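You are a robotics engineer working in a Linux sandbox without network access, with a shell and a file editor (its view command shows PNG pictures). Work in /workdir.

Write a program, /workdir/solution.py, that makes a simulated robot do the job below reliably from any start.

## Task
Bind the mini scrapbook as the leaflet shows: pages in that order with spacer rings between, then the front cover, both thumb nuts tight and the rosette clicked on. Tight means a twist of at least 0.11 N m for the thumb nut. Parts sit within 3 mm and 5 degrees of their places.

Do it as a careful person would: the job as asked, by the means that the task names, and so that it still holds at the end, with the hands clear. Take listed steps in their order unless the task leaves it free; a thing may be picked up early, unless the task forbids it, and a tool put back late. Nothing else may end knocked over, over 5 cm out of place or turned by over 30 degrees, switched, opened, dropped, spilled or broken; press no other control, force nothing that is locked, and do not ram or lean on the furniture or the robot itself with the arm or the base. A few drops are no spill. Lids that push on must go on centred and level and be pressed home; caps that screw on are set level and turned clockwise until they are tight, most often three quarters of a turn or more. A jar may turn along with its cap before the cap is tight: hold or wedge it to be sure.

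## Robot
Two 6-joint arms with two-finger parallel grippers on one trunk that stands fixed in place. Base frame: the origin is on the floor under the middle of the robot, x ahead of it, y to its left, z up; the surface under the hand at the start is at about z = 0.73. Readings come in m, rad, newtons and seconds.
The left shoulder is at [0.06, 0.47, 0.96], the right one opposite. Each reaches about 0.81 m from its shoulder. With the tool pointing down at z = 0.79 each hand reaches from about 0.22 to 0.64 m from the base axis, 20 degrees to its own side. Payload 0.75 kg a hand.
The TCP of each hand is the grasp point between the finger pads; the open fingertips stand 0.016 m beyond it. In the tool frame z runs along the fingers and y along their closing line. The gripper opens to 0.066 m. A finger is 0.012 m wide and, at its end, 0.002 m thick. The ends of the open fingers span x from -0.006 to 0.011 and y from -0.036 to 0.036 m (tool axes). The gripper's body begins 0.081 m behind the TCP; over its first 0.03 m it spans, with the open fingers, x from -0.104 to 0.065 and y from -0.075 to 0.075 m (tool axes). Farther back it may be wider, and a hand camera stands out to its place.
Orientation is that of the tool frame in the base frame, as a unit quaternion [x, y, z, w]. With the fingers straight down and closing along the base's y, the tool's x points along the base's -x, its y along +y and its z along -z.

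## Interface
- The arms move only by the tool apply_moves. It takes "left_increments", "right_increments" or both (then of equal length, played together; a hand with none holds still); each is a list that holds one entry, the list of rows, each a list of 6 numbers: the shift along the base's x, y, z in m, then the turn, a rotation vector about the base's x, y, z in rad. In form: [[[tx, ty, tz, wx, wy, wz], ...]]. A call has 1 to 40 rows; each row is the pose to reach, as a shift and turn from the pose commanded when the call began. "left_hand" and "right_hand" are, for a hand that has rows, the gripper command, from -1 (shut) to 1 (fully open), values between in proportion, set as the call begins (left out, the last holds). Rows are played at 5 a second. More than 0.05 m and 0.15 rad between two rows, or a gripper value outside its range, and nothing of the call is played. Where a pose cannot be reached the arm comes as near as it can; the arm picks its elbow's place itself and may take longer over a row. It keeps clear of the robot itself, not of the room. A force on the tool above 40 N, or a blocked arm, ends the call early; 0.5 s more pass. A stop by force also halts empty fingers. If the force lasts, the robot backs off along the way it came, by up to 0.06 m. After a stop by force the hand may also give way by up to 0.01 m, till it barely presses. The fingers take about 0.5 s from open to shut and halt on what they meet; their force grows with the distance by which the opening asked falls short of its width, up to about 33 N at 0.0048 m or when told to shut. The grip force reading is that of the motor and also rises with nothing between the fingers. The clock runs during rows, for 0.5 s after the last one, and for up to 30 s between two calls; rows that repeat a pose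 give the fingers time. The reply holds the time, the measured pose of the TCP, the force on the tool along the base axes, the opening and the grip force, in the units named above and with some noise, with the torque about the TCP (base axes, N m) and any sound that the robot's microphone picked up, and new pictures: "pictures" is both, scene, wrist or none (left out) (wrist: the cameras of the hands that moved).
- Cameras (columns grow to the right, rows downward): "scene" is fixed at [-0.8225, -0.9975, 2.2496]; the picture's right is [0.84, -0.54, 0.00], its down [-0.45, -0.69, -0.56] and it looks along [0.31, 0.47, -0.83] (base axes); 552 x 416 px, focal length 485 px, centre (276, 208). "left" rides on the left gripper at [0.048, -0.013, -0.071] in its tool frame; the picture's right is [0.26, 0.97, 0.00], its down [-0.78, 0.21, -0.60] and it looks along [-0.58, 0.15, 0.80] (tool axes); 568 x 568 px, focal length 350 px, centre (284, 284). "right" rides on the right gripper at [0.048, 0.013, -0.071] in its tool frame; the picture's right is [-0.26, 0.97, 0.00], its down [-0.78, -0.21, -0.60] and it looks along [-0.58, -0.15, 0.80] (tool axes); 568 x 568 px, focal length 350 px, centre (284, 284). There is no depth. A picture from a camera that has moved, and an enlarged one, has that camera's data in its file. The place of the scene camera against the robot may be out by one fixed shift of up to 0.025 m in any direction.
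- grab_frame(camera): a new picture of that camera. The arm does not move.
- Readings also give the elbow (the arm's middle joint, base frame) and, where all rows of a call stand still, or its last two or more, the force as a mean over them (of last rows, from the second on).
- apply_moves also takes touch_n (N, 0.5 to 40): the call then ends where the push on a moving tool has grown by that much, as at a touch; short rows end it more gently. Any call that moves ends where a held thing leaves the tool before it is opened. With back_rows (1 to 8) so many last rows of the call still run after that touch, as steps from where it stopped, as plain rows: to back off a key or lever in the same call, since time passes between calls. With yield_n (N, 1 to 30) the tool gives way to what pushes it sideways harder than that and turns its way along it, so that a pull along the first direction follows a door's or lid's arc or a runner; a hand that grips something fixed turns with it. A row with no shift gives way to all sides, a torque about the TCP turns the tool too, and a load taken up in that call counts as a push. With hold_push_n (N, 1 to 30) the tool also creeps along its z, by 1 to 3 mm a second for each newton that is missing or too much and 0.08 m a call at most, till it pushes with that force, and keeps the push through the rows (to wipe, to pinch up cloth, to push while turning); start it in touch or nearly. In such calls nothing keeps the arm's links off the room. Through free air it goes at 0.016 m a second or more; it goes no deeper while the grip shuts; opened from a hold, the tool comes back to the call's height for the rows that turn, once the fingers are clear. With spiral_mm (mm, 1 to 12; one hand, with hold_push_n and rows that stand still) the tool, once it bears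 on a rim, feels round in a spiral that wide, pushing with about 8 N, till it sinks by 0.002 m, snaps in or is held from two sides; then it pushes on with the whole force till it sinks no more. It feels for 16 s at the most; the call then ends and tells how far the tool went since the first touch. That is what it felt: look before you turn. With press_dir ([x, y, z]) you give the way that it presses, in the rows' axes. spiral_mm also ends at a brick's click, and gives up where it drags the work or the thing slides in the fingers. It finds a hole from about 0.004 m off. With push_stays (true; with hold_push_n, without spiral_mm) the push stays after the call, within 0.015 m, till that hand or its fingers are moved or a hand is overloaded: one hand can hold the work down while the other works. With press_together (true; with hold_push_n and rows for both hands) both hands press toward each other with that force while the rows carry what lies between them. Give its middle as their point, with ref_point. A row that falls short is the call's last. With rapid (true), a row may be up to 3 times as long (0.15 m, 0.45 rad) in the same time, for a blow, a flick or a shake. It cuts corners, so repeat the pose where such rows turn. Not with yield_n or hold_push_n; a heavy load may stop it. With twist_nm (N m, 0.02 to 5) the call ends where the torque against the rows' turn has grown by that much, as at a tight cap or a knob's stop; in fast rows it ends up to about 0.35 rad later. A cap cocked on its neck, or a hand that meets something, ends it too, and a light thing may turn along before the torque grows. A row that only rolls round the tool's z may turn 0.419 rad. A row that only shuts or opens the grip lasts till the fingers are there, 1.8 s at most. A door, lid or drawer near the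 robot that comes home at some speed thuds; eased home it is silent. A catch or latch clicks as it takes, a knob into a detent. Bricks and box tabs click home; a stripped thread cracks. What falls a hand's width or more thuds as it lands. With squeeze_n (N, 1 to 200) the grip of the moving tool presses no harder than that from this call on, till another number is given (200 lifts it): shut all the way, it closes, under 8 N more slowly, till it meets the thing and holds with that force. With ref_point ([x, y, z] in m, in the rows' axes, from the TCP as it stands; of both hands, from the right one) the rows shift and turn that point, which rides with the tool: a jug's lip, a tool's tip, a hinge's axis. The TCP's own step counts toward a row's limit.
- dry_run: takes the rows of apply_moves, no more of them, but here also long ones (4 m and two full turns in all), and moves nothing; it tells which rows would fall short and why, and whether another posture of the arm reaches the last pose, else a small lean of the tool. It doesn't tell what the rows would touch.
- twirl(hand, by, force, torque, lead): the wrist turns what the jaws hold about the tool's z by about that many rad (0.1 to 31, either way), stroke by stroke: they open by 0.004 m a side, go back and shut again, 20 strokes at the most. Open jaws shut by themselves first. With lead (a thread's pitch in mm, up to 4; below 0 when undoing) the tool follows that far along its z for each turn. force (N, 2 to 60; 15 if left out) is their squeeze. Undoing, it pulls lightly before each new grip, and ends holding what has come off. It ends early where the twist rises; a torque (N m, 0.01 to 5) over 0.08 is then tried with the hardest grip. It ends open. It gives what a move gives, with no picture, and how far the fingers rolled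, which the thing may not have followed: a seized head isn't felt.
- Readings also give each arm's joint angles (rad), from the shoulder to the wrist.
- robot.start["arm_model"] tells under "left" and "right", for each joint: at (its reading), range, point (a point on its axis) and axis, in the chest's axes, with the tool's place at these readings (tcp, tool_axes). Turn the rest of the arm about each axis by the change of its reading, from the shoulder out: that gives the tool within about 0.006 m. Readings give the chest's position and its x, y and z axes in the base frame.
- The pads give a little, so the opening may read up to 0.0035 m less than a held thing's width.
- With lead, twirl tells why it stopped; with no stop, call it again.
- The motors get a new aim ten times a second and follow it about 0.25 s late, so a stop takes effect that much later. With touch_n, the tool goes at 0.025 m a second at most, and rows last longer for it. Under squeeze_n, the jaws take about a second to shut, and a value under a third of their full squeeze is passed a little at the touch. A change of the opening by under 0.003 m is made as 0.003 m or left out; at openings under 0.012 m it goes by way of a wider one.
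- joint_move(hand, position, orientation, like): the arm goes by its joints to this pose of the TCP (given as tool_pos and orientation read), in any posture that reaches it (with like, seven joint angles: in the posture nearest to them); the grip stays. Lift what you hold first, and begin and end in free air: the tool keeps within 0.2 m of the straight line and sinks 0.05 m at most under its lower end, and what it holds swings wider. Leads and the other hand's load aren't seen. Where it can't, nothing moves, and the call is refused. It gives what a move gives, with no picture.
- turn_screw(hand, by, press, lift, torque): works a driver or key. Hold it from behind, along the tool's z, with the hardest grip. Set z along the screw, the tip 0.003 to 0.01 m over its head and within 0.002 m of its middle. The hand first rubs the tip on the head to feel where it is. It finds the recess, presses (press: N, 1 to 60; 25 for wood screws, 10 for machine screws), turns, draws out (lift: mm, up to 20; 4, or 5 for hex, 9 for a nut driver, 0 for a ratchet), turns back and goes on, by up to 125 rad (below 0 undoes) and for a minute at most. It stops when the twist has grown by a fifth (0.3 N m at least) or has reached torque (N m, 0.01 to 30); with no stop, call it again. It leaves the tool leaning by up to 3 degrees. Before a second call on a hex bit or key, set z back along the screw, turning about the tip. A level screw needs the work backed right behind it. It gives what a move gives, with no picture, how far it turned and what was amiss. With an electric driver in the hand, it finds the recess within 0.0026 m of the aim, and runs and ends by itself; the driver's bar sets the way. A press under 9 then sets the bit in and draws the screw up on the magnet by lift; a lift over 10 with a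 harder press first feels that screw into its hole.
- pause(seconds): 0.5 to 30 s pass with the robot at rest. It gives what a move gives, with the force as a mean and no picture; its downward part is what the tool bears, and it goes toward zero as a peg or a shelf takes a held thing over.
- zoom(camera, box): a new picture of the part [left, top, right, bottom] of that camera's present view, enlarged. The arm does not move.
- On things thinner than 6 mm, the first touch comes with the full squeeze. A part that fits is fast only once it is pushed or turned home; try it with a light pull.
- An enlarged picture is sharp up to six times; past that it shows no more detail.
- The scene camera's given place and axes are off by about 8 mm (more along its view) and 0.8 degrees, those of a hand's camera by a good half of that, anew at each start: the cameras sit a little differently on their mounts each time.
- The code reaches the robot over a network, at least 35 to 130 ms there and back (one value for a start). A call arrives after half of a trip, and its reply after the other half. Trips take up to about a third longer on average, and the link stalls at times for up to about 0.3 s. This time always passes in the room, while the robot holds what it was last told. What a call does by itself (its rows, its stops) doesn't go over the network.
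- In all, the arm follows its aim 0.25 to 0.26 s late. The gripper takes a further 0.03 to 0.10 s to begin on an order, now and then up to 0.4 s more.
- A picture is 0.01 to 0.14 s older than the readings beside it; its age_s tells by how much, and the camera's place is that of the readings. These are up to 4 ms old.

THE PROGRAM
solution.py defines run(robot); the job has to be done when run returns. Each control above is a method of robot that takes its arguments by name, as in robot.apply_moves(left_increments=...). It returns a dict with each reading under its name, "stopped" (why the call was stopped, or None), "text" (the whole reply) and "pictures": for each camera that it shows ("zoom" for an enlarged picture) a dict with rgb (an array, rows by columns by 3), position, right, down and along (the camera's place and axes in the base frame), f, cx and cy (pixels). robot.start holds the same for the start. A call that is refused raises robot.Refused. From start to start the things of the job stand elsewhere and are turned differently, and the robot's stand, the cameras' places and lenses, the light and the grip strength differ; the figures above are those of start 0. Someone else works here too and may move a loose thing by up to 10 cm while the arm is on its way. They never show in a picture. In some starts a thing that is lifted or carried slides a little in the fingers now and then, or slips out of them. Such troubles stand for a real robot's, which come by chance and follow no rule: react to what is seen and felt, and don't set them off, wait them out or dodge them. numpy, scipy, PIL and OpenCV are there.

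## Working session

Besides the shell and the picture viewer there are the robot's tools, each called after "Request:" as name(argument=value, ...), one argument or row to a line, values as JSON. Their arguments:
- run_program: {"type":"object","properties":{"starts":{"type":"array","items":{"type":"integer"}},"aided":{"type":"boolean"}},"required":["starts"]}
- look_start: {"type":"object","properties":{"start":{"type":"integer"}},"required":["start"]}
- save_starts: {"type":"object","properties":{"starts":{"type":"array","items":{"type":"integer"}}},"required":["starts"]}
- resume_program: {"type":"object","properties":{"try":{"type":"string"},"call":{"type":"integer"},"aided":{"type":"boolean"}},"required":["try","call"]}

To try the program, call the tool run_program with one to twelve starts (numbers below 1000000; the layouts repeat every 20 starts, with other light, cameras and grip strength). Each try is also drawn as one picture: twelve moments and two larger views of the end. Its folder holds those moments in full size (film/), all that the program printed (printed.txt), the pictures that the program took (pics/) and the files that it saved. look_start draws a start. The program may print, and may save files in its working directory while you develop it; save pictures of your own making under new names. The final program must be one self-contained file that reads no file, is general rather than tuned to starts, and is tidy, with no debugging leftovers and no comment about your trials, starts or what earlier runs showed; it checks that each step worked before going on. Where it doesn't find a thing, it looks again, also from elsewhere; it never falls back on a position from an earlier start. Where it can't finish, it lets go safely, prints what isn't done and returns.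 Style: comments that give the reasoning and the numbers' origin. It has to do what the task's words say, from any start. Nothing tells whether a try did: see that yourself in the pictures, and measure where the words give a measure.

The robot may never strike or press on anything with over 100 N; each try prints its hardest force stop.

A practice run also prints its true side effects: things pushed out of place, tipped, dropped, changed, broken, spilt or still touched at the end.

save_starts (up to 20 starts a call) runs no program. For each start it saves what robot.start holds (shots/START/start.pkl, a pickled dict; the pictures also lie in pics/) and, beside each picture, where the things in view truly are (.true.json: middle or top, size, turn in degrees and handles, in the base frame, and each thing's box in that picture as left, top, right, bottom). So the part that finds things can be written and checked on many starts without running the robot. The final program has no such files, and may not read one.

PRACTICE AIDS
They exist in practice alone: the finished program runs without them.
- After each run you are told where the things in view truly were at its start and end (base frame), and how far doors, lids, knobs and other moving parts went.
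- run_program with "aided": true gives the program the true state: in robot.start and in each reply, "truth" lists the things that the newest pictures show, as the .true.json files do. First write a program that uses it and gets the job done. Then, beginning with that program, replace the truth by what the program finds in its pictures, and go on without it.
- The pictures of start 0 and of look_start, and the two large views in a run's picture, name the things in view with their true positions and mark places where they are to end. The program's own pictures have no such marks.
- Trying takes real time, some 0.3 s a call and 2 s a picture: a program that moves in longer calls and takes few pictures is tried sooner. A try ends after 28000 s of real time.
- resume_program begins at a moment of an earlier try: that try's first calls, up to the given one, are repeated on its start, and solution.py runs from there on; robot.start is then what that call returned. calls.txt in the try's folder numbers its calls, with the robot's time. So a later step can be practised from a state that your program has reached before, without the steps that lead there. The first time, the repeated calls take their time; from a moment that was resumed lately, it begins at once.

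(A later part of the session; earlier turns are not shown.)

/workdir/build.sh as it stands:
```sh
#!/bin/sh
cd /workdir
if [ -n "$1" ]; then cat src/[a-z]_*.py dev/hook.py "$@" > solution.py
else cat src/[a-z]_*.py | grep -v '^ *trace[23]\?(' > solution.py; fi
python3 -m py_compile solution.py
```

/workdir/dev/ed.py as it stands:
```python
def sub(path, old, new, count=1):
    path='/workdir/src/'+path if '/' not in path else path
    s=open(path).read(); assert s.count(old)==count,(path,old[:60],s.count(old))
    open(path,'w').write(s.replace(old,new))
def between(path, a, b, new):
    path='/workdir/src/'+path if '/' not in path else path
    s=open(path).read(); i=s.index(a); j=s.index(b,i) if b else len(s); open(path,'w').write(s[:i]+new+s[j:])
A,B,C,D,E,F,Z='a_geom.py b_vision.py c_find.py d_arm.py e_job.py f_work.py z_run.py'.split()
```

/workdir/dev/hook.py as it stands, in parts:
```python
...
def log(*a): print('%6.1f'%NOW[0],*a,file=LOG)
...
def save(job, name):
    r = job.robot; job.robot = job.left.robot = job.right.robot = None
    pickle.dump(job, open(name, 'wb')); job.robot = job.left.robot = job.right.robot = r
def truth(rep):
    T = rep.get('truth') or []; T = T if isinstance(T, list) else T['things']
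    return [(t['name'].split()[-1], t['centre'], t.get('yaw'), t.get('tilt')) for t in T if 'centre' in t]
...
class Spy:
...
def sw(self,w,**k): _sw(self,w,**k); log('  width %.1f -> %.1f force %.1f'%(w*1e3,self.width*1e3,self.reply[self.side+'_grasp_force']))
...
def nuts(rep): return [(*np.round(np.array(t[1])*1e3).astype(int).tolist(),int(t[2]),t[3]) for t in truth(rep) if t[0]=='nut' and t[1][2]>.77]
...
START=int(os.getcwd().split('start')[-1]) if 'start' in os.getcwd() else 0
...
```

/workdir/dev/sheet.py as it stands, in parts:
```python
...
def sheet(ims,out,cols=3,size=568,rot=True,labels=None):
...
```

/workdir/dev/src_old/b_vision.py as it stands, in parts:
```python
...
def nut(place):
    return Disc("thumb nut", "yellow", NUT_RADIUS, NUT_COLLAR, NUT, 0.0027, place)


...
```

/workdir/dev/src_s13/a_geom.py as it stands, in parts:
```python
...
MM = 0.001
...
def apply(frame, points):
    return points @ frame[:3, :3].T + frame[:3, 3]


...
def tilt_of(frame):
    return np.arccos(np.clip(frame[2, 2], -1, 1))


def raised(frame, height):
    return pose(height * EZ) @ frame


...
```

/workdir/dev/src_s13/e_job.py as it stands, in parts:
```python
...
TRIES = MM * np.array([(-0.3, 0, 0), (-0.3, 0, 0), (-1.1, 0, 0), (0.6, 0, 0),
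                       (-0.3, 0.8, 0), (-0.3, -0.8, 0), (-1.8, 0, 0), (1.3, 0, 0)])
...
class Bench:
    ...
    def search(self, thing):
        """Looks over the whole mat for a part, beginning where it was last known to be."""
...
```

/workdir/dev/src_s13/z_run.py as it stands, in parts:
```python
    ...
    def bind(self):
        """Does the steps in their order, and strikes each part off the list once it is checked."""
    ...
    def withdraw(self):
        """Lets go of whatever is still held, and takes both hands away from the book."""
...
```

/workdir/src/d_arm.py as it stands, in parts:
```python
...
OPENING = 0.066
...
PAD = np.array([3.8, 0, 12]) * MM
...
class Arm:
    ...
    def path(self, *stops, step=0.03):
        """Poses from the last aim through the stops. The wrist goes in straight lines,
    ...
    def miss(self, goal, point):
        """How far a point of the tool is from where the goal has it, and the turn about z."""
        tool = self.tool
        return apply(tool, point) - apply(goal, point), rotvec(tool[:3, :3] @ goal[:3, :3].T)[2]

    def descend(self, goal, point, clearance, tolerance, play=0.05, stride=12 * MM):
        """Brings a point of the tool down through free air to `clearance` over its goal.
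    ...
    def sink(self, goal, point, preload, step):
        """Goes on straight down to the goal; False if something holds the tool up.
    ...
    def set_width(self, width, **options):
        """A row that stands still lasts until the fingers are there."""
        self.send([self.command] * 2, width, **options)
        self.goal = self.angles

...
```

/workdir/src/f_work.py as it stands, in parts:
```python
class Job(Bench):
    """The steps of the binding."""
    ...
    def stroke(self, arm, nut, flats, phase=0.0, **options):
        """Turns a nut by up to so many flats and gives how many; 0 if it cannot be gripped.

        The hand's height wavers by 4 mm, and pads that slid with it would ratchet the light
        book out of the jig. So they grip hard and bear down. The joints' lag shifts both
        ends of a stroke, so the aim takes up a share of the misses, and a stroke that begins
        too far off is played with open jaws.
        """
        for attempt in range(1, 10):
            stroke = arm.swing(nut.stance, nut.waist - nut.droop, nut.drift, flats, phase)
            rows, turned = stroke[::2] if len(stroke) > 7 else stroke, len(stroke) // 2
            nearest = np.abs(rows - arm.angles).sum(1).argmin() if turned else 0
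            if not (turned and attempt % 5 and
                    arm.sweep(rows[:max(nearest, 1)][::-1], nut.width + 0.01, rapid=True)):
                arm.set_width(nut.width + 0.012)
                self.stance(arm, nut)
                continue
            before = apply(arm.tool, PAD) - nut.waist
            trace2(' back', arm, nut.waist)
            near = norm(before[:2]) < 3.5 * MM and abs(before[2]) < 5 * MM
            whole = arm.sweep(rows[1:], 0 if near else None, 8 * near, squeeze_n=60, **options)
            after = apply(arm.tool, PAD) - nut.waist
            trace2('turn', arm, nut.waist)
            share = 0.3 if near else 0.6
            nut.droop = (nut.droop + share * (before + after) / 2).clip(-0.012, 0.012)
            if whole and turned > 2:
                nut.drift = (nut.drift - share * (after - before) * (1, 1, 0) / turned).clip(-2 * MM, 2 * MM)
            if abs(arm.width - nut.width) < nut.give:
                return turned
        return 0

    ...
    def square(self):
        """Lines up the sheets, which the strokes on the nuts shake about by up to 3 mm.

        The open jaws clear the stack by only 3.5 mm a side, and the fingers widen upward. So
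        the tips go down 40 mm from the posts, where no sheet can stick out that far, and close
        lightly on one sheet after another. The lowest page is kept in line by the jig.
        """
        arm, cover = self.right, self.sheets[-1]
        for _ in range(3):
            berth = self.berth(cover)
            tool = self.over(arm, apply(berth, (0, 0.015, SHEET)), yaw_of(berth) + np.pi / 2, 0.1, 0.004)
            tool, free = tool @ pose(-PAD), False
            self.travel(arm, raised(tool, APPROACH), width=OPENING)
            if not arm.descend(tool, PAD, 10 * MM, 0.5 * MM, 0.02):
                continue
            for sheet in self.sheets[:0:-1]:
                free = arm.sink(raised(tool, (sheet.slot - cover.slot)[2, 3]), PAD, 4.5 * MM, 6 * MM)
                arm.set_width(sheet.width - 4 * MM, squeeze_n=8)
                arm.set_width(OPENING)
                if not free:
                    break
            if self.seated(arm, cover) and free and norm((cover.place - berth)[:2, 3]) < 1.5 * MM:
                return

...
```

```bash
cd /workdir && python3 dev/t75.py 36 14 | cut -c1-200
```

```text
Counter({('run', 'ok'): 1796, ('tight', 'ok'): 673, ('run', 'open'): 39, ('tight', 'open'): 19})
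Counter({('run', 1): 37, ('tight', 1): 15, ('tight', 2): 2, ('run', 2): 1})
('run', 'ok') [-0.   0.   0.5 -0.4 -0.2 -0.6] [0.8 0.9 1.7 1.1 0.5 1.5]
('tight', 'ok') [-0.1 -0.   0.  -0.3  0.  -0.7] [1.  1.  1.8 1.1 0.6 1.8]
('tight', 'open') [ 0.5  0.  -0.3  2.4 -0.7 -0.1] [2.7 2.3 4.7 2.3 1.7 3.6]
('run', 'open') [-0.2 -0.5  1.6  1.2  0.4  0.4] [1.8 2.3 4.8 1.6 1.9 3.1]
043_start280 run
    open [-3.2 -0.1 -5.5] [ 4.  -0.7  2. ]  -6 -23 -19  -4  13   1  -7 -15 -10   4   5 -11 9 -105
    open [ 2.9 -2.8  4.5] [0.3 0.1 4.2]   0 -16  -3 -11  10  12  -4 -16  -4   3  -4  -8 9 -105
043_start281 tight
    open [-1.8 -1.  -5.5] [ 0.4  2.9 -2. ]   9 -33  -6   2  -4  14   2 -30  -3   2  -5   0 70 47
    open [2.2 3.3 2.1] [ 0.4  2.9 -0.5]  -2 -30   6   2  -3  -4   3 -29  -9  -3   0   3 70 47
043_start287 tight
    open [ 3.7 -0.5  7.2] [5.2 0.3 6.2]   0 -12 -12   0   5  10  -3 -14  -7   4   1  -2 -35 -58
    open [3.7 0.  6.3] [2.7 0.1 1.8]   2 -13   1  -3   0   9  -1 -16  -4   0   0  -6 -35 -57
036_start100 tight
    open [ 3.7 -0.5  2.7] [ 3.1 -0.4  1.1]   2 -17   1  -1  -4   2  -4 -16  -2   4  -1 -11 -33 -56
036_start107 run
    open [-3.1  2.4 -4.8] [-0.1 -3.2 -2.6]   0 -16 -20  -6   9  10  -5 -12 -20   6   8 -14 20 -117
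036_start109 run
    open [ 2.1 -1.4  5.3] [-0.9  2.8 -2.5]  -5 -16  14   8 -10 -12   0 -14 -13 -11   8   5 77 9
036_start109 run
    open [ 1.8 -0.4  5.3] [ 1.7  1.1 -2.5]  -6 -14  14   6 -11 -11   1 -16  -6 -12   7   8 77 9
036_start113 run
    open [ 2.4  2.6 -0.4] [-1.   1.1  0.1]   9 -18   0  -8  -6  23  -2 -17  -1  11   5 -14 20 -117
036_start115 tight
    open [-1.7  4.3 -4.1] [ 2.6 -2.5 -0.6]  10 -11 -23  -4   6  13  -4 -14  -4   8  -4  -7 -39 -62
036_start115 run
    open [ 1.1 -3.9  5.4] [ 0.5  0.6 -1.6]   3  -9  -1 -12   5  11  -5 -19  -2  12   1 -13 2 -89
036_start116 run
    open [-1.   3.9 -2.4] [ 0.3  4.4 -2.1]  -7  -4 -23   4   7  -7   0  -2 -28  -7  13   1 54 31
036_start119 run
    open [-0.2  0.2  5.1] [-1.2 -1.5 -1.9]  -5  -2 -17  11   7 -14   1  -9 -28  -7  19   8 119 -18
037_start135 run
    open [ 0.1 -2.   6.2] [1.  1.2 1.9]   1  -1 -17  -7   5   6  -2 -10 -12   8   3  -4 -7 -76
037_start135 run
    open [ 1.3 -2.5  5.5] [1.  1.8 0.4]   3 -10   3 -10  -1  12  -3 -16   0  13   0 -12 2 -89
```

```bash
cd /workdir && python3 - <<'E'
import glob,re,collections
import numpy as np
res=collections.defaultdict(list)
for f in sorted(glob.glob('runs/03[6-9]_*/log.txt')+glob.glob('runs/04[0-9]_*/log.txt')+glob.glob('runs/05*/log.txt')):
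    mode=None; last=None; stop=False; back=None
    for l in open(f):
        if '> run_down' in l: mode='run'
        if '> tighten' in l: mode='tight'
        if 'TEXT stopped' in l: stop=True
        if ' back ' in l and 'az' in l:
            t=float(l.split()[0]); az=float(re.search(r'az (-?\d+)',l).group(1))
            if last and mode=='tight' and not last[3]: res['back',last[1]>20,round((az-last[2])/22.5)].append(t-last[0])
            stop=False; last=None
        if ' width ' in l and last and not last[3]:
            res['width',last[1]>20].append(float(l.split()[0])-last[0]); last=None
        if '> stance' in l: last=None
        if ' turn ' in l and 'az' in l:
            last=(float(l.split()[0]),float(re.search(r' w ([\d.]+)',l).group(1)),float(re.search(r'az (-?\d+)',l).group(1)),stop)
for k in sorted(res): 
    v=np.array(res[k]); print(k,len(v),np.percentile(v,[0,10,50,90,100]).round(1))
E
sed -n 770,880p runs/053_start1008/calls.txt | awk '{if(NR>1) printf "%s:%.1f%s ", $1,$2-p,($4=="apply_moves"?"":substr($4,1,1)); p=$2} END{print ""}'; sed -n 880,1036p runs/053_start1008/calls.txt | awk '{if(NR>1) printf "%s:%.1f%s ", $1,$2-p,($4=="apply_moves"?"":substr($4,1,1)); p=$2} END{print ""}'
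```

```text
('back', False, 0) 30 [1.1 1.2 1.2 1.3 1.4]
('back', False, 1) 153 [1.3 1.3 1.4 1.5 1.7]
('back', False, 2) 8 [1.6 1.6 1.7 1.8 2. ]
('back', False, 3) 207 [1.9 2.1 2.2 2.3 2.6]
('back', False, 4) 1 [2.7 2.7 2.7 2.7 2.7]
('back', True, 1) 11 [1.4 1.4 1.5 1.6 1.7]
('back', True, 3) 8 [2.2 2.2 2.2 2.3 2.3]
('width', False) 82 [1.  1.2 1.2 1.8 2.1]
771:3.6 772:1.0 773:1.4 774:1.4 775:1.2 776:0.7 777:1.7 778:2.2 779:2.2 780:2.4 781:2.4 782:2.5 783:2.2 784:2.2 785:2.3 786:2.2 787:2.2 788:2.2 789:2.2 790:2.2 791:1.8 792:3.6 793:1.0 794:1.4 795:1.4 796:1.0 797:0.8 798:1.6 799:2.2 800:2.2 801:2.7 802:2.2 803:2.2 804:2.3 805:2.2 806:2.2 807:2.2 808:2.2 809:2.5 810:2.3 811:2.2 812:2.2 813:2.4 814:2.2 815:2.4 816:2.2 817:2.4 818:2.3 819:2.4 820:2.2 821:2.4 822:2.2 823:2.4 824:2.3 825:2.4 826:2.2 827:2.4 828:2.2 829:2.4 830:2.0 831:2.2 832:1.2 833:4.2 834:1.0 835:1.2 836:1.0 837:0.8 838:0.8 839:0.8 840:0.8 841:0.8 842:1.6 843:1.0 844:1.0 845:1.2 846:0.8 847:0.8 848:1.0 849:0.8 850:0.8 851:1.6 852:1.2 853:1.0 854:0.8 855:0.8 856:1.8 857:1.0 858:1.0 859:0.8 860:0.8 861:1.6 862:1.0 863:1.0 864:0.8 865:0.8 866:1.4 867:1.2 868:0.8 869:0.8 870:1.8 871:1.2 872:1.2 873:2.0 874:0.1z 875:2.8 876:1.4 877:1.0 878:1.2 879:1.0 880:0.8 
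881:1.4 882:3.8 883:2.2 884:5.4 885:2.4 886:5.9 887:2.2 888:5.4 889:1.0 890:2.8 891:1.0 892:1.4 893:1.4 894:1.0 895:1.5 896:3.4 897:2.2 898:4.0 899:2.4 900:4.2 901:2.2 902:6.3 903:1.0 904:1.2 905:1.4 906:0.1z 907:2.6 908:1.0 909:1.4 910:1.4 911:1.0 912:1.4 913:6.6 914:2.2 915:3.4 916:2.3 917:5.7 918:2.3 919:5.4 920:1.0 921:2.8 922:1.4 923:1.0 924:1.3 925:0.8 926:0.8 927:0.8 928:1.4 929:4.6 930:2.2 931:5.0 932:2.2 933:3.4 934:2.2 935:5.8 936:1.0 937:1.2 938:1.4 939:0.1z 940:2.5 941:1.0 942:1.4 943:1.4 944:1.0 945:0.8 946:1.4 947:5.0 948:2.2 949:5.0 950:2.2 951:5.4 952:2.4 953:5.8 954:1.0 955:2.8 956:1.1 957:1.4 958:1.4 959:0.9 960:0.8 961:1.4 962:5.8 963:2.2 964:4.6 965:2.2 966:4.2 967:2.2 968:3.4 969:1.0 970:1.3 971:1.3 972:0.1z 973:2.5 974:1.1 975:1.6 976:1.4 977:1.0 978:1.4 979:4.2 980:2.3 981:5.6 982:2.2 983:4.6 984:2.4 985:4.6 986:1.0 987:2.8 988:1.1 989:1.4 990:1.2 991:1.0 992:0.9 993:1.4 994:4.6 995:2.3 996:4.5 997:2.3 998:5.5 999:2.2 1000:4.8 1001:2.2 1002:5.0 1003:2.3 1004:4.2 1005:2.3 1006:4.4 1007:2.3 1008:4.7 1009:2.3 1010:3.8 1011:2.2 1012:4.6 1013:2.2 1014:4.6 1015:1.0 1016:2.6 1017:1.0 1018:1.4 1019:1.6 1020:0.8 1021:0.8 1022:1.6 1023:4.6 1024:2.4 1025:5.8 1026:2.2 1027:4.2 1028:2.2 1029:4.2 1030:1.0 1031:1.2 1032:1.4 1033:0.1z 1034:1.2 1035:2.5 1036:0.7 
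```

```bash
cd /workdir && python3 - <<'E'
import sys; sys.path.insert(0,'dev')
from ed import *
sub(F,'''        book out of the jig. So they grip hard and bear down. The joints' lag shifts both
        ends of a stroke, so the aim takes up a share of the misses, and a stroke that begins
        too far off is played with open jaws.
''','''        book out of the jig. So they grip hard and bear down. The joints' lag shifts both
        ends of a stroke, so the aim takes up a share of the misses. A stroke that begins too
        far off is played with open jaws, and then only the miss at its beginning counts.
''')
sub(F,'''            share = 0.3 if near else 0.6
            nut.droop = (nut.droop + share * (before + after) / 2).clip(-0.012, 0.012)
            if whole and turned > 2:
                nut.drift = (nut.drift - share * (after - before) * (1, 1, 0) / turned).clip(-2 * MM, 2 * MM)
''','''            nut.droop = (nut.droop + (0.15 * (before + after) if near else 0.6 * before)).clip(-0.012, 0.012)
            if near and whole and turned > 2:
                nut.drift = (nut.drift - 0.3 * (after - before) * (1, 1, 0) / turned).clip(-2 * MM, 2 * MM)
''')
E
cat dev/x15.py; ls dev; cat runs/053_start1010/printed.txt
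```

```text
def book(A): return ' '.join('%d:%d,%d|%d|%d'%(round(t[1][2]*1e3),round(t[1][0]*1e3),round(t[1][1]*1e3),t[2],t[3]) for t in sorted(truth(A.reply),key=lambda t:t[1][2]) if t[0] in('page','cover'))
_sq=Job.square
def square(self):
    log('> square'); sw,mv=Arm.set_width,Arm.move
    def sw2(A,w,**k): sw(A,w,**k); log('   BOOK',book(A),'pad',apply(A.tool,PAD)*1e3)
    def mv2(A,*a,**k): r=mv(A,*a,**k); log('   MOVE',book(A),'pad',apply(A.tool,PAD)*1e3,'lean %.0f'%(180-np.degrees(tilt_of(A.tool)))); return r
    Arm.set_width,Arm.move=sw2,mv2
    self.robot.grab_frame(camera='scene')
    _sq(self)
    Arm.set_width,Arm.move=sw,mv; log('< square')
Job.square=square
def run(robot):
    robot=Spy(robot,13000); job=Job(robot)
    try:
        job.bind(); print('bound')
    except Exception: log(traceback.format_exc()); print(traceback.format_exc()[-200:])
    job.withdraw(); save(job,'job.pkl')
    import resource; print('cpu %.0f'%time.process_time(),'MB',resource.getrusage(0).ru_maxrss//1024,'real %.0f'%(time.time()-robot.t0))
G.pkl
a.png
b.png
ba.py
ba2.py
ba3.py
base.py
brief.sh
drops.py
ed.py
ev.py
final_v1.py
fing.py
fing2.py
hook.py
kin.py
lift.py
m0.png
m1.png
m2.png
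m3.png
m4.png
montage.py
o.png
o.txt
off.py
offj.py
poses0.pkl
poses10.pkl
poses6.pkl
pt.py
rings.py
ros.py
sheet.py
src_old
src_s10
src_s11
src_s12
src_s13
src_s5
src_s6
src_s8
src_s9
studs.pkl
t1.py
t10.py
t11.py
t12.py
t13.py
t14.py
t15.py
t16.py
t17.py
t18.py
t19.py
t2.py
t20.py
t21.py
t22.py
t23.py
t24.py
t25.py
t26.py
t27.py
t28.py
t29.py
t3.py
t30.py
t4.py
t5.py
t6.py
t60.py
t61.py
t62.py
t63.py
t64.py
t65.py
t66.py
t67.py
t68.py
t69.py
t7.py
t70.py
t71.py
t72.py
t73.py
t74.py
t75.py
t76.py
t8.py
t9.py
true0.pkl
true10.pkl
true6.pkl
v0.py
v1.py
views.py
x1.py
x10.py
x11.py
x12.py
x13.py
x14.py
x15.py
x16.py
x17.py
x18.py
x19.py
x2.py
x20.py
x21.py
x3.py
x4.py
x5.py
x6.py
x7.py
x8.py
x9.py
The scrapbook is bound.
```

```bash
cd /workdir && grep -E "TRUTH|BOOK|> (square|screw|mount|run_down)" runs/049_start360/log.txt | tail -14 | cut -c1-330; ls -d runs/04[3-9]*/ | tr '\n' ' '
```

```text
 874.3 > mount thumb nut
 880.4 TRUTH page(478,-24,764|-89|0) page(478,-24,773|-89|0) page(479,-24,782|-89|0) page(479,-24,791|-89|0) ring(496,32,793|-121|0) ring(459,31,793|-53|0) cover(479,-24,799|-89|0) nut(497,31,804|-68|0)
 893.1 TRUTH nut(357,44,754|91|0)
 896.7 TRUTH nut(455,33,840|92|1)
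1038.2 TRUTH page(477,-24,764|-91|0) page(477,-24,782|-90|0) page(477,-24,791|-90|0) cover(477,-24,799|-90|0) nut(458,31,804|-106|0) nut(496,31,804|-68|0)
1038.2 > screw thumb nut
1094.2 TRUTH page(478,-25,755|-91|0) page(477,-24,773|-91|0) page(477,-24,782|-91|0) page(477,-23,791|-91|0) nut(459,31,804|-107|0) nut(497,31,804|83|0)
1094.2 > screw thumb nut
1142.4 TRUTH page(477,-24,791|-91|0) nut(459,31,804|60|0)
1142.4 > mount rosette
1163.1 TRUTH rosette(478,-74,845|87|1)
1176.4 TRUTH rosette(478,-73,811|87|0)
1178.2 TRUTH nut(497,30,804|83|0) rosette(479,-74,842|87|1)
1197.0 TRUTH page(478,-24,773|-90|0) page(478,-24,791|-90|0) cover(478,-25,799|-89|0) rosette(479,-73,808|88|0)
runs/043_start280/ runs/043_start281/ runs/043_start282/ runs/043_start283/ runs/043_start284/ runs/043_start286/ runs/043_start287/ runs/043_start289/ runs/043_start290/ runs/043_start295/ runs/043_start296/ runs/043_start298/ runs/049_start290/ runs/049_start311/ runs/049_start324/ runs/049_start356/ runs/049_start359/ runs/049_start360/ runs/049_start362/ runs/049_start365/ runs/049_start367/ runs/049_start382/ runs/049_start386/ runs/049_start393/ 
```

```bash
cd /workdir && cat > dev/fin.py <<'E'
# final offsets of the sheets from the book's nominal centre, from TRUTH lines (last seen per layer)
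import glob,re,sys,numpy as np
def board(s): return next(c for c,ks in (((433,-20),(0,)),((383,-70),(1,4,8,11,17,19)),((383,-20),(2,3,5,7,12,13,14)),((483,-70),(6,9,16)),((433,-70),(10,)),((483,-20),(15,)),((433,30),(18,))) if s%20 in ks)
for f in sorted(sum((glob.glob('/workdir/runs/%s_start*/log.txt'%r) for r in sys.argv[1:]),[])):
    s=int(f.split('start')[1].split('/')[0]); c=np.array(board(s))+(45,-5); st={}; snap={}
    def show(): return ' '.join('%d,%d|%d'%st[z] if z in st else '-' for z in (755,764,773,782,791,799))
    for l in open(f):
        if '> screw' in l and 'sq' not in snap: snap['sq']=show()
        if 'TRUTH' in l:
            for n,x,y,z,a,t in re.findall(r'(page|cover)\((-?\d+),(-?\d+),(\d+)\|(-?\d+)\|(\d+)\)',l):
                if abs(int(x)-c[0])<12 and abs(int(y)-c[1])<12: st[int(z)]=(int(x)-c[0],int(y)-c[1],int(a)+90)
    print(f.split('/')[-2],'| squared:',snap.get('sq'),'| end:',show(),'| worst %.1f'%max([np.hypot(*st[z][:2]) for z in (755,764,773,782,791,799) if z in st] or [0]))
E
python3 dev/fin.py 043 049
```

```text
043_start280 | squared: 0,0|1 -1,1|1 -1,1|1 -1,1|1 -1,1|-1 -1,0|-1 | end: 0,0|2 -1,1|0 -1,2|0 -1,1|1 -1,1|0 -1,1|0 | worst 2.2
043_start281 | squared: -1,1|0 0,1|0 0,1|-1 -1,1|-1 -2,1|-2 2,1|1 | end: -1,1|0 0,0|0 0,0|0 -1,0|0 1,0|1 1,0|2 | worst 1.4
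043_start282 | squared: 0,1|-1 0,2|0 -2,2|-1 -1,1|0 -2,2|-1 0,0|0 | end: 0,0|-1 -1,1|-1 -1,1|-2 -1,1|-1 -1,1|-1 0,0|1 | worst 1.4
043_start283 | squared: 0,1|-1 -2,2|0 -1,2|0 -1,2|0 -1,2|0 -1,2|0 | end: 0,0|-1 -1,1|0 -1,1|0 0,1|0 -1,2|1 -1,1|0 | worst 2.2
043_start284 | squared: -1,0|0 -1,0|0 -2,0|-1 -3,0|-1 -2,0|-1 -1,-1|1 | end: 0,-1|0 -2,0|0 -2,0|-1 -3,0|-1 -2,0|0 -1,0|0 | worst 3.0
043_start286 | squared: -1,0|-1 -3,0|-2 -2,1|-1 -2,0|-1 -2,0|0 0,0|1 | end: -1,0|-1 -2,0|-1 -2,1|-1 -2,0|0 -1,1|1 1,0|2 | worst 2.2
043_start287 | squared: 0,0|1 -1,1|-1 -1,2|-1 -1,1|-1 -1,2|0 -1,1|1 | end: 0,0|1 -1,0|0 -1,1|1 -2,1|0 -1,2|1 -2,1|0 | worst 2.2
043_start289 | squared: -1,0|0 -1,0|-1 -1,0|-1 -1,0|0 -1,0|0 -1,0|0 | end: 0,0|-1 -1,0|-2 -1,0|-2 -1,1|-1 -1,1|-1 0,0|0 | worst 1.4
043_start290 | squared: None | end: - - - - - - | worst 0.0
043_start295 | squared: -1,1|1 -2,1|1 -1,1|0 -1,1|1 -2,1|0 -2,1|0 | end: -1,0|0 -2,1|1 -1,0|1 -1,1|1 0,0|2 0,-1|1 | worst 2.2
043_start296 | squared: 0,1|1 -3,0|-2 -1,1|1 0,1|1 0,1|2 0,0|2 | end: 0,1|1 -1,1|-1 -1,1|0 0,1|1 -1,1|2 0,1|1 | worst 1.4
043_start298 | squared: 0,0|1 0,1|1 -2,1|-1 0,1|0 -2,1|-1 -2,0|-1 | end: 0,0|1 0,1|1 -2,1|0 0,1|0 -2,1|-1 -2,0|0 | worst 2.2
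049_start290 | squared: 0,0|0 0,0|0 0,0|0 0,0|0 -1,0|-1 0,0|1 | end: -1,0|0 -1,0|0 -1,0|0 -1,1|-1 -2,0|-1 -1,0|0 | worst 2.0
049_start311 | squared: 0,0|1 -1,1|0 -1,1|0 -1,1|1 0,1|1 0,0|1 | end: 0,-1|0 -2,0|-1 -2,0|-1 -2,1|0 -2,1|0 -1,0|0 | worst 2.2
049_start324 | squared: 0,0|1 0,0|0 0,0|0 0,0|0 1,0|2 1,0|2 | end: 0,0|-1 -1,0|-2 0,0|-2 -1,0|-1 0,1|0 -1,0|-1 | worst 1.0
049_start356 | squared: 0,1|0 -1,1|-1 -1,1|0 -2,1|0 -1,1|0 0,1|2 | end: 0,0|-1 -2,0|-2 -2,1|-1 -2,1|-1 -2,1|0 1,0|1 | worst 2.2
049_start359 | squared: 0,1|1 -3,1|-1 -3,1|-1 -3,0|-1 -1,1|0 0,1|2 | end: 0,0|-1 -1,1|-2 -2,1|-2 -1,1|-1 -1,1|-1 -2,1|-1 | worst 2.2
049_start360 | squared: 0,1|-1 -1,1|-1 0,1|1 -1,1|0 -1,1|0 -1,1|0 | end: 0,0|-1 -1,1|-1 0,1|0 -1,1|-1 0,1|0 0,0|1 | worst 1.4
049_start362 | squared: 0,0|1 1,2|1 -2,1|0 -2,1|0 0,1|0 -2,0|0 | end: -1,0|0 1,1|0 0,1|0 0,1|0 -1,1|-1 -1,1|0 | worst 1.4
049_start365 | squared: 0,1|1 -1,1|-1 0,1|0 -1,2|0 -1,1|-1 -1,1|-1 | end: 0,1|-1 0,1|-1 0,2|0 -1,1|-2 -2,1|-2 -1,2|0 | worst 2.2
049_start367 | squared: 0,0|1 -1,1|1 -2,1|1 -1,1|1 -2,1|0 -2,0|1 | end: 0,0|1 -1,1|-1 -1,1|-2 -1,1|-1 -2,1|-2 -1,-1|1 | worst 2.2
049_start382 | squared: 0,0|0 0,1|0 -1,1|0 0,2|1 -1,1|-1 -1,1|-1 | end: 0,0|0 0,1|0 -1,0|1 0,1|2 -1,1|-1 -1,1|1 | worst 1.4
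049_start386 | squared: 0,-1|-1 -1,0|-1 -1,0|-1 -1,0|-1 -1,0|-1 -1,-1|0 | end: 0,0|-2 -1,0|-3 -1,0|-2 -2,0|-2 -2,0|-2 1,0|-1 | worst 2.0
049_start393 | squared: 0,1|-1 -1,1|0 -1,1|-1 -1,1|0 -1,1|0 -1,1|0 | end: 0,0|-1 -1,1|0 -1,1|-1 -1,1|-1 -1,1|0 -1,1|-1 | worst 1.4
```

```bash
cd /workdir && for s in 284 286 296 289; do echo == $s; sed -n '/> square/,/< square/p' runs/043_start$s/log.txt | grep -E "BOOK|MOVE|see " | cut -c1-200 | head -16; done
```

```text
== 284
 893.1    MOVE 755:428,-75|-90|0 764:427,-75|-90|0 773:426,-75|-91|0 778:428,-76|-89|0 782:426,-75|-91|0 791:426,-75|-91|0 799:428,-76|-90|0 pad [44.7 12.1 88.3] lean 6
 902.2    BOOK 755:428,-75|-90|0 764:427,-75|-90|0 773:426,-75|-91|0 778:428,-75|-89|0 782:426,-75|-91|0 791:426,-75|-91|0 799:427,-76|-89|0 pad [44.1 10.5 50.2]
 903.2    BOOK 755:428,-75|-90|0 764:427,-75|-90|0 773:426,-75|-91|0 778:428,-75|-89|0 782:426,-75|-91|0 791:426,-75|-91|0 799:427,-76|-89|0 pad [44.6  9.5 49. ]
 906.5    BOOK 755:428,-75|-90|0 764:427,-75|-90|0 773:426,-75|-91|0 778:428,-75|-89|0 782:426,-75|-91|0 791:427,-75|-91|0 799:428,-76|-89|0 pad [44.5  9.8 41.4]
 907.6    BOOK 755:428,-75|-90|0 764:427,-75|-90|0 773:426,-75|-91|0 778:428,-75|-89|0 782:426,-75|-91|0 791:427,-75|-91|0 799:428,-76|-89|0 pad [44.1  9.5 41.3]
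 911.7    BOOK 755:428,-75|-90|0 764:427,-75|-90|0 773:426,-75|-91|0 778:428,-75|-89|0 782:426,-75|-91|0 791:427,-75|-91|0 799:427,-76|-89|0 pad [43.6  8.8 28.7]
 912.9    BOOK 755:428,-75|-90|0 764:427,-75|-90|0 773:426,-75|-91|0 778:428,-75|-89|0 782:426,-75|-91|0 791:427,-75|-91|0 799:427,-76|-89|0 pad [43.9  8.4 28.5]
 916.0    BOOK 755:428,-75|-90|0 764:427,-74|-90|0 773:426,-75|-91|0 778:428,-75|-89|0 782:426,-75|-91|0 791:426,-75|-91|0 799:427,-76|-89|0 pad [43.2  8.2 24.4]
 917.3    BOOK 755:428,-75|-90|0 764:427,-74|-90|0 773:426,-75|-91|0 778:428,-75|-89|0 782:426,-75|-91|0 791:426,-75|-91|0 799:427,-76|-89|0 pad [43.8  8.9 24.1]
 921.6    BOOK 755:428,-75|-90|0 764:426,-74|-90|0 773:425,-75|-91|0 778:428,-75|-89|0 782:425,-75|-91|0 791:426,-75|-91|0 799:427,-76|-89|0 pad [43.3  8.7 13.1]
 922.8    BOOK 755:428,-75|-90|0 764:426,-74|-90|0 773:426,-75|-91|0 778:428,-75|-89|0 782:425,-75|-91|0 791:426,-75|-91|0 799:427,-76|-89|0 pad [44.2  9.2 13.1]
 923.9    MOVE 755:428,-75|-90|0 764:426,-74|-90|0 773:426,-75|-91|0 778:428,-75|-89|0 782:425,-75|-91|0 791:426,-75|-91|0 799:427,-76|-89|0 pad [42.8  8.6 44.8] lean 6
 925.9    MOVE 755:428,-75|-90|0 764:426,-74|-90|0 773:426,-75|-91|0 778:428,-75|-89|0 782:425,-75|-91|0 791:426,-75|-91|0 799:427,-76|-89|0 pad [ 41.7 -51.4  98. ] lean 6
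 925.9    r see front cover 0.79 [-0.1  0.2 -1.1] 1.2
 925.9    r see back cover 0.00 [ 0.  0. -0.] 0.0
== 286
 989.0    MOVE 755:527,-76|-91|0 764:525,-75|-93|0 773:525,-75|-93|0 778:527,-76|-90|0 782:525,-75|-92|0 791:526,-75|-92|0 799:530,-76|-88|0 pad [43.9 10.5 89.1] lean 21
1000.6    BOOK 755:527,-75|-91|0 764:525,-75|-92|0 773:525,-75|-92|0 778:527,-76|-90|0 782:526,-75|-92|0 791:526,-75|-92|0 799:527,-75|-90|0 pad [43.8 10.7 49.1]
1001.8    BOOK 755:527,-75|-91|0 764:525,-75|-92|0 773:525,-75|-92|0 778:527,-76|-90|0 782:525,-75|-92|0 791:526,-75|-92|0 799:527,-75|-90|0 pad [44.   9.9 48.7]
1006.6    BOOK 755:527,-75|-91|0 764:525,-75|-92|0 773:525,-75|-92|0 778:527,-75|-90|0 782:526,-75|-92|0 791:527,-75|-91|0 799:528,-75|-89|0 pad [44.7 10.2 39.9]
1007.6    BOOK 755:527,-75|-91|0 764:525,-75|-92|0 773:525,-75|-92|0 778:527,-75|-90|0 782:526,-75|-92|0 791:527,-75|-91|0 799:528,-75|-89|0 pad [44.7  9.5 39.5]
1012.0    BOOK 755:527,-75|-91|0 764:525,-75|-92|0 773:525,-75|-92|0 778:527,-75|-90|0 782:527,-75|-92|0 791:527,-75|-90|0 799:528,-75|-89|0 pad [44.4 10.  30.8]
1013.0    BOOK 755:527,-75|-91|0 764:525,-75|-92|0 773:525,-75|-92|0 778:527,-75|-90|0 782:527,-75|-92|0 791:527,-75|-90|0 799:528,-75|-89|0 pad [44.5  9.5 30.4]
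1015.8    BOOK 755:527,-75|-91|0 764:525,-75|-92|0 773:526,-74|-91|0 778:527,-75|-90|0 782:526,-75|-91|0 791:527,-75|-90|0 799:528,-75|-89|0 pad [43.6  9.6 24.5]
1017.0    BOOK 755:527,-75|-91|0 764:525,-75|-92|0 773:526,-74|-91|0 778:527,-75|-90|0 782:526,-75|-91|0 791:527,-75|-90|0 799:528,-75|-89|0 pad [43.5  9.6 24.3]
1021.2    BOOK 755:527,-75|-91|0 764:525,-75|-92|0 773:526,-74|-91|0 778:527,-75|-90|0 782:526,-75|-91|0 791:526,-75|-90|0 799:527,-75|-89|0 pad [43.1 10.7 13. ]
1022.4    BOOK 755:527,-75|-91|0 764:525,-75|-92|0 773:526,-74|-91|0 778:527,-75|-90|0 782:526,-75|-91|0 791:526,-75|-90|0 799:528,-75|-89|0 pad [43.2 10.9 12.8]
1023.6    MOVE 755:527,-75|-91|0 764:525,-75|-92|0 773:526,-74|-91|0 778:527,-75|-90|0 782:526,-75|-91|0 791:526,-75|-90|0 799:528,-75|-89|0 pad [43.2 11.5 48.9] lean 22
1025.5    MOVE 755:527,-75|-91|0 764:525,-75|-92|0 773:526,-74|-91|0 778:527,-75|-90|0 782:526,-75|-91|0 791:526,-75|-90|0 799:528,-75|-89|0 pad [ 46.2 -51.3  99.4] lean 22
1025.5    r see front cover 0.77 [ 0.1  1.3 -1.4] 1.2
1025.5    r see back cover 0.00 [ 0.  0. -0.] 0.0
== 296
 906.3    MOVE 755:528,-75|-90|0 764:525,-75|-92|0 773:524,-75|-92|0 778:528,-75|-89|0 782:524,-75|-92|0 791:525,-75|-92|0 799:526,-75|-91|0 pad [42.  13.2 88. ] lean 21
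 914.6    BOOK 755:528,-75|-90|0 764:525,-75|-92|0 773:524,-75|-92|0 778:528,-75|-89|0 782:524,-75|-92|0 791:525,-75|-92|0 799:528,-75|-90|0 pad [45.1  9.5 48.7]
 916.2    BOOK 755:528,-75|-90|0 764:525,-75|-92|0 773:524,-75|-92|0 778:528,-75|-89|0 782:524,-75|-92|0 791:524,-75|-92|0 799:528,-75|-90|0 pad [43.8  9.2 46.2]
 919.4    BOOK 755:528,-74|-90|0 764:525,-74|-91|0 773:525,-74|-91|0 778:528,-75|-89|0 782:525,-74|-91|0 791:527,-74|-90|0 799:528,-74|-89|0 pad [44.8  9.6 40.4]
 921.0    BOOK 755:528,-74|-90|0 764:525,-74|-91|0 773:525,-74|-91|0 778:528,-75|-89|0 782:525,-74|-91|0 791:528,-74|-89|0 799:528,-74|-89|0 pad [45.1 10.1 41.6]
 924.6    BOOK 755:528,-74|-90|0 764:526,-74|-91|0 773:525,-74|-91|0 778:528,-75|-89|0 782:528,-74|-90|0 791:528,-74|-89|0 799:528,-74|-88|0 pad [45.2  8.8 29.8]
 926.0    BOOK 755:528,-74|-90|0 764:526,-74|-91|0 773:525,-74|-91|0 778:528,-75|-89|0 782:528,-74|-90|0 791:527,-74|-89|0 799:528,-75|-88|0 pad [44.8  8.9 29.8]
 931.1    BOOK 755:528,-74|-90|0 764:526,-74|-91|0 773:528,-74|-90|0 778:528,-75|-89|0 782:528,-74|-89|0 791:528,-74|-88|0 799:529,-75|-88|0 pad [45.1  8.6 22.7]
 932.7    BOOK 755:528,-74|-90|0 764:526,-74|-91|0 773:528,-74|-89|0 778:528,-75|-89|0 782:528,-74|-89|0 791:528,-74|-88|0 799:528,-75|-88|0 pad [44.6  8.1 21.6]
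 936.1    BOOK 755:528,-74|-90|0 764:527,-74|-90|0 773:527,-74|-89|0 778:528,-75|-89|0 782:528,-74|-89|0 791:528,-74|-88|0 799:529,-75|-88|0 pad [44.6  8.6 14.9]
 938.1    BOOK 755:528,-74|-90|0 764:527,-74|-90|0 773:527,-74|-89|0 778:528,-75|-89|0 782:528,-74|-89|0 791:528,-74|-88|0 799:528,-75|-88|0 pad [44.5  8.3 14.6]
 939.3    MOVE 755:528,-74|-90|0 764:527,-74|-90|0 773:527,-74|-89|0 778:528,-75|-89|0 782:528,-74|-89|0 791:528,-74|-88|0 799:528,-75|-88|0 pad [43.2  8.5 47.7] lean 20
 941.1    MOVE 755:528,-74|-90|0 764:527,-74|-90|0 773:527,-74|-89|0 778:528,-75|-89|0 782:528,-74|-89|0 791:528,-74|-88|0 799:528,-75|-88|0 pad [ 43.3 -49.2  97.6] lean 20
 941.1    r see front cover 0.79 [ 1.7  0.9 -1.3] 0.6
 941.1    r see back cover 0.00 [ 0. -0.  0.] 0.0
== 289
1001.3    MOVE 755:527,-75|-90|0 764:526,-75|-91|0 773:524,-75|-92|0 778:527,-75|-89|0 782:526,-74|-90|0 791:526,-74|-90|0 799:529,-75|-89|0 pad [44.8 12.6 88.2] lean 18
1010.5    BOOK 755:527,-75|-90|0 764:526,-75|-91|0 773:524,-75|-92|0 778:527,-75|-89|0 782:526,-74|-90|0 791:526,-74|-90|0 799:526,-75|-90|0 pad [43.4  9.4 49.5]
1011.7    BOOK 755:527,-75|-90|0 764:526,-75|-91|0 773:524,-75|-92|0 778:527,-75|-89|0 782:526,-74|-90|0 791:526,-74|-90|0 799:526,-75|-90|0 pad [42.9  9.2 49. ]
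1015.9    BOOK 755:527,-75|-90|0 764:526,-75|-91|0 773:524,-75|-92|0 778:527,-75|-89|0 782:526,-74|-90|0 791:527,-74|-91|0 799:527,-75|-90|0 pad [44.5 10.6 40.6]
1017.5    BOOK 755:528,-75|-90|0 764:526,-75|-91|0 773:524,-75|-92|0 778:528,-75|-89|0 782:526,-74|-90|0 791:527,-75|-91|0 799:527,-75|-90|0 pad [44.  11.1 41.7]
1020.0    BOOK 755:527,-75|-90|0 764:526,-75|-91|0 773:525,-75|-92|0 778:527,-75|-89|0 782:527,-74|-90|0 791:527,-75|-91|0 799:527,-75|-90|0 pad [44.   9.5 30.9]
1021.0    BOOK 755:528,-75|-90|0 764:526,-75|-91|0 773:525,-75|-92|0 778:527,-75|-89|0 782:527,-74|-90|0 791:527,-75|-91|0 799:527,-75|-90|0 pad [43.9  9.5 30.8]
1025.4    BOOK 755:527,-75|-90|0 764:527,-75|-91|0 773:526,-75|-91|0 778:527,-75|-89|0 782:526,-75|-90|0 791:527,-75|-90|0 799:527,-75|-90|0 pad [43.4 10.  23.7]
1026.6    BOOK 755:527,-75|-90|0 764:527,-75|-91|0 773:526,-75|-91|0 778:527,-75|-89|0 782:526,-75|-90|0 791:526,-75|-90|0 799:527,-75|-90|0 pad [43.9  9.5 21.8]
1030.7    BOOK 755:528,-75|-90|0 764:527,-75|-91|0 773:527,-75|-91|0 778:528,-75|-90|0 782:527,-74|-90|0 791:527,-75|-91|0 799:528,-75|-90|0 pad [44.6  9.8 14.2]
1032.0    BOOK 755:528,-75|-90|0 764:527,-75|-91|0 773:527,-75|-91|0 778:528,-75|-90|0 782:527,-75|-90|0 791:527,-75|-90|0 799:527,-75|-90|0 pad [43.2  9.8 14.4]
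1033.2    MOVE 755:528,-75|-90|0 764:527,-75|-91|0 773:527,-75|-91|0 778:528,-75|-90|0 782:527,-75|-90|0 791:527,-75|-90|0 799:527,-75|-90|0 pad [42.1 10.4 45.6] lean 18
1035.0    MOVE 755:528,-75|-90|0 764:527,-75|-91|0 773:527,-75|-91|0 778:528,-75|-90|0 782:527,-75|-90|0 791:527,-75|-90|0 799:527,-75|-90|0 pad [ 41.8 -47.9  97. ] lean 18
1035.0    r see front cover 0.78 [-0.3  1.  -1.3] 0.4
1035.0    r see back cover 0.00 [ 0. -0.  0.] 0.0
```

```bash
cd /workdir && python3 - <<'E'
import sys; sys.path.insert(0,'dev')
from ed import *
sub(F,'''                free = arm.sink(raised(tool, (sheet.slot - cover.slot)[2, 3]), PAD, 4.5 * MM, 6 * MM)
                arm.set_width(sheet.width - 4 * MM, squeeze_n=8)
                arm.set_width(OPENING)
                if not free:
                    break
''','''                beside = raised(tool, (sheet.slot - cover.slot)[2, 3])
                arm.descend(beside, PAD, 0, 0.5 * MM, 0.02, 6 * MM)
                free = arm.miss(beside, PAD)[0][2] < 2 * MM
                arm.set_width(sheet.width - 4 * MM, squeeze_n=8)
                arm.set_width(OPENING)
                if not free:
                    break
''')
E
cat > dev/x22.py <<'E'
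def book(A): return ' '.join('%d:%d,%d|%d|%d'%(round(t[1][2]*1e3),round(t[1][0]*1e3),round(t[1][1]*1e3),t[2],t[3]) for t in sorted(truth(A.reply),key=lambda t:t[1][2]) if t[0] in('page','cover'))
_sq=Job.square
def square(self):
    log('> square'); sw,mv=Arm.set_width,Arm.move
    def sw2(A,w,**k): sw(A,w,**k); log('   BOOK',book(A),'pad',apply(A.tool,PAD)*1e3)
    def mv2(A,*a,**k): r=mv(A,*a,**k); log('   MOVE',book(A),'pad',apply(A.tool,PAD)*1e3,'lean %.0f'%(180-np.degrees(tilt_of(A.tool)))); return r
    Arm.set_width,Arm.move=sw2,mv2
    self.robot.grab_frame(camera='scene')
    _sq(self)
    Arm.set_width,Arm.move=sw,mv; log('< square')
Job.square=square
def run(robot):
    robot=Spy(robot,13000); job=Job(robot)
    first=TRIES[0].copy(); cx=Job.coax; mo=Job.mount; sc=Job.screw; done=[]
    def coax(self,arm):
        TRIES[0]=first; r=cx(self,arm); robot.grab_frame(camera=arm.side); log('COAX',r); return r
    def mount(self,part):
        if part not in done:
            done.append(part); a=(START%4*2+len(done)*3+START%2)*np.pi/4
            TRIES[0]=2.0*MM*np.array([np.cos(a),np.sin(a),0]); log('OFFSET',TRIES[0]*1e3)
        r=mo(self,part); TRIES[0]=first; return r
    def screw(self,nut):
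        if nut is self.nuts[START%2]: nut.droop=nut.droop-(0,0,.007); log('DROOP')
        sc(self,nut)
    Job.coax,Job.mount,Job.screw=coax,mount,screw
    try:
        job.bind(); print('bound')
    except Exception: log(traceback.format_exc()); print(traceback.format_exc()[-200:])
    job.withdraw(); robot.grab_frame(camera='scene')
    Job.coax,Job.mount,Job.screw=cx,mo,sc; save(job,'job.pkl')
E
./build.sh dev/x22.py
```

```text
(no output)
```

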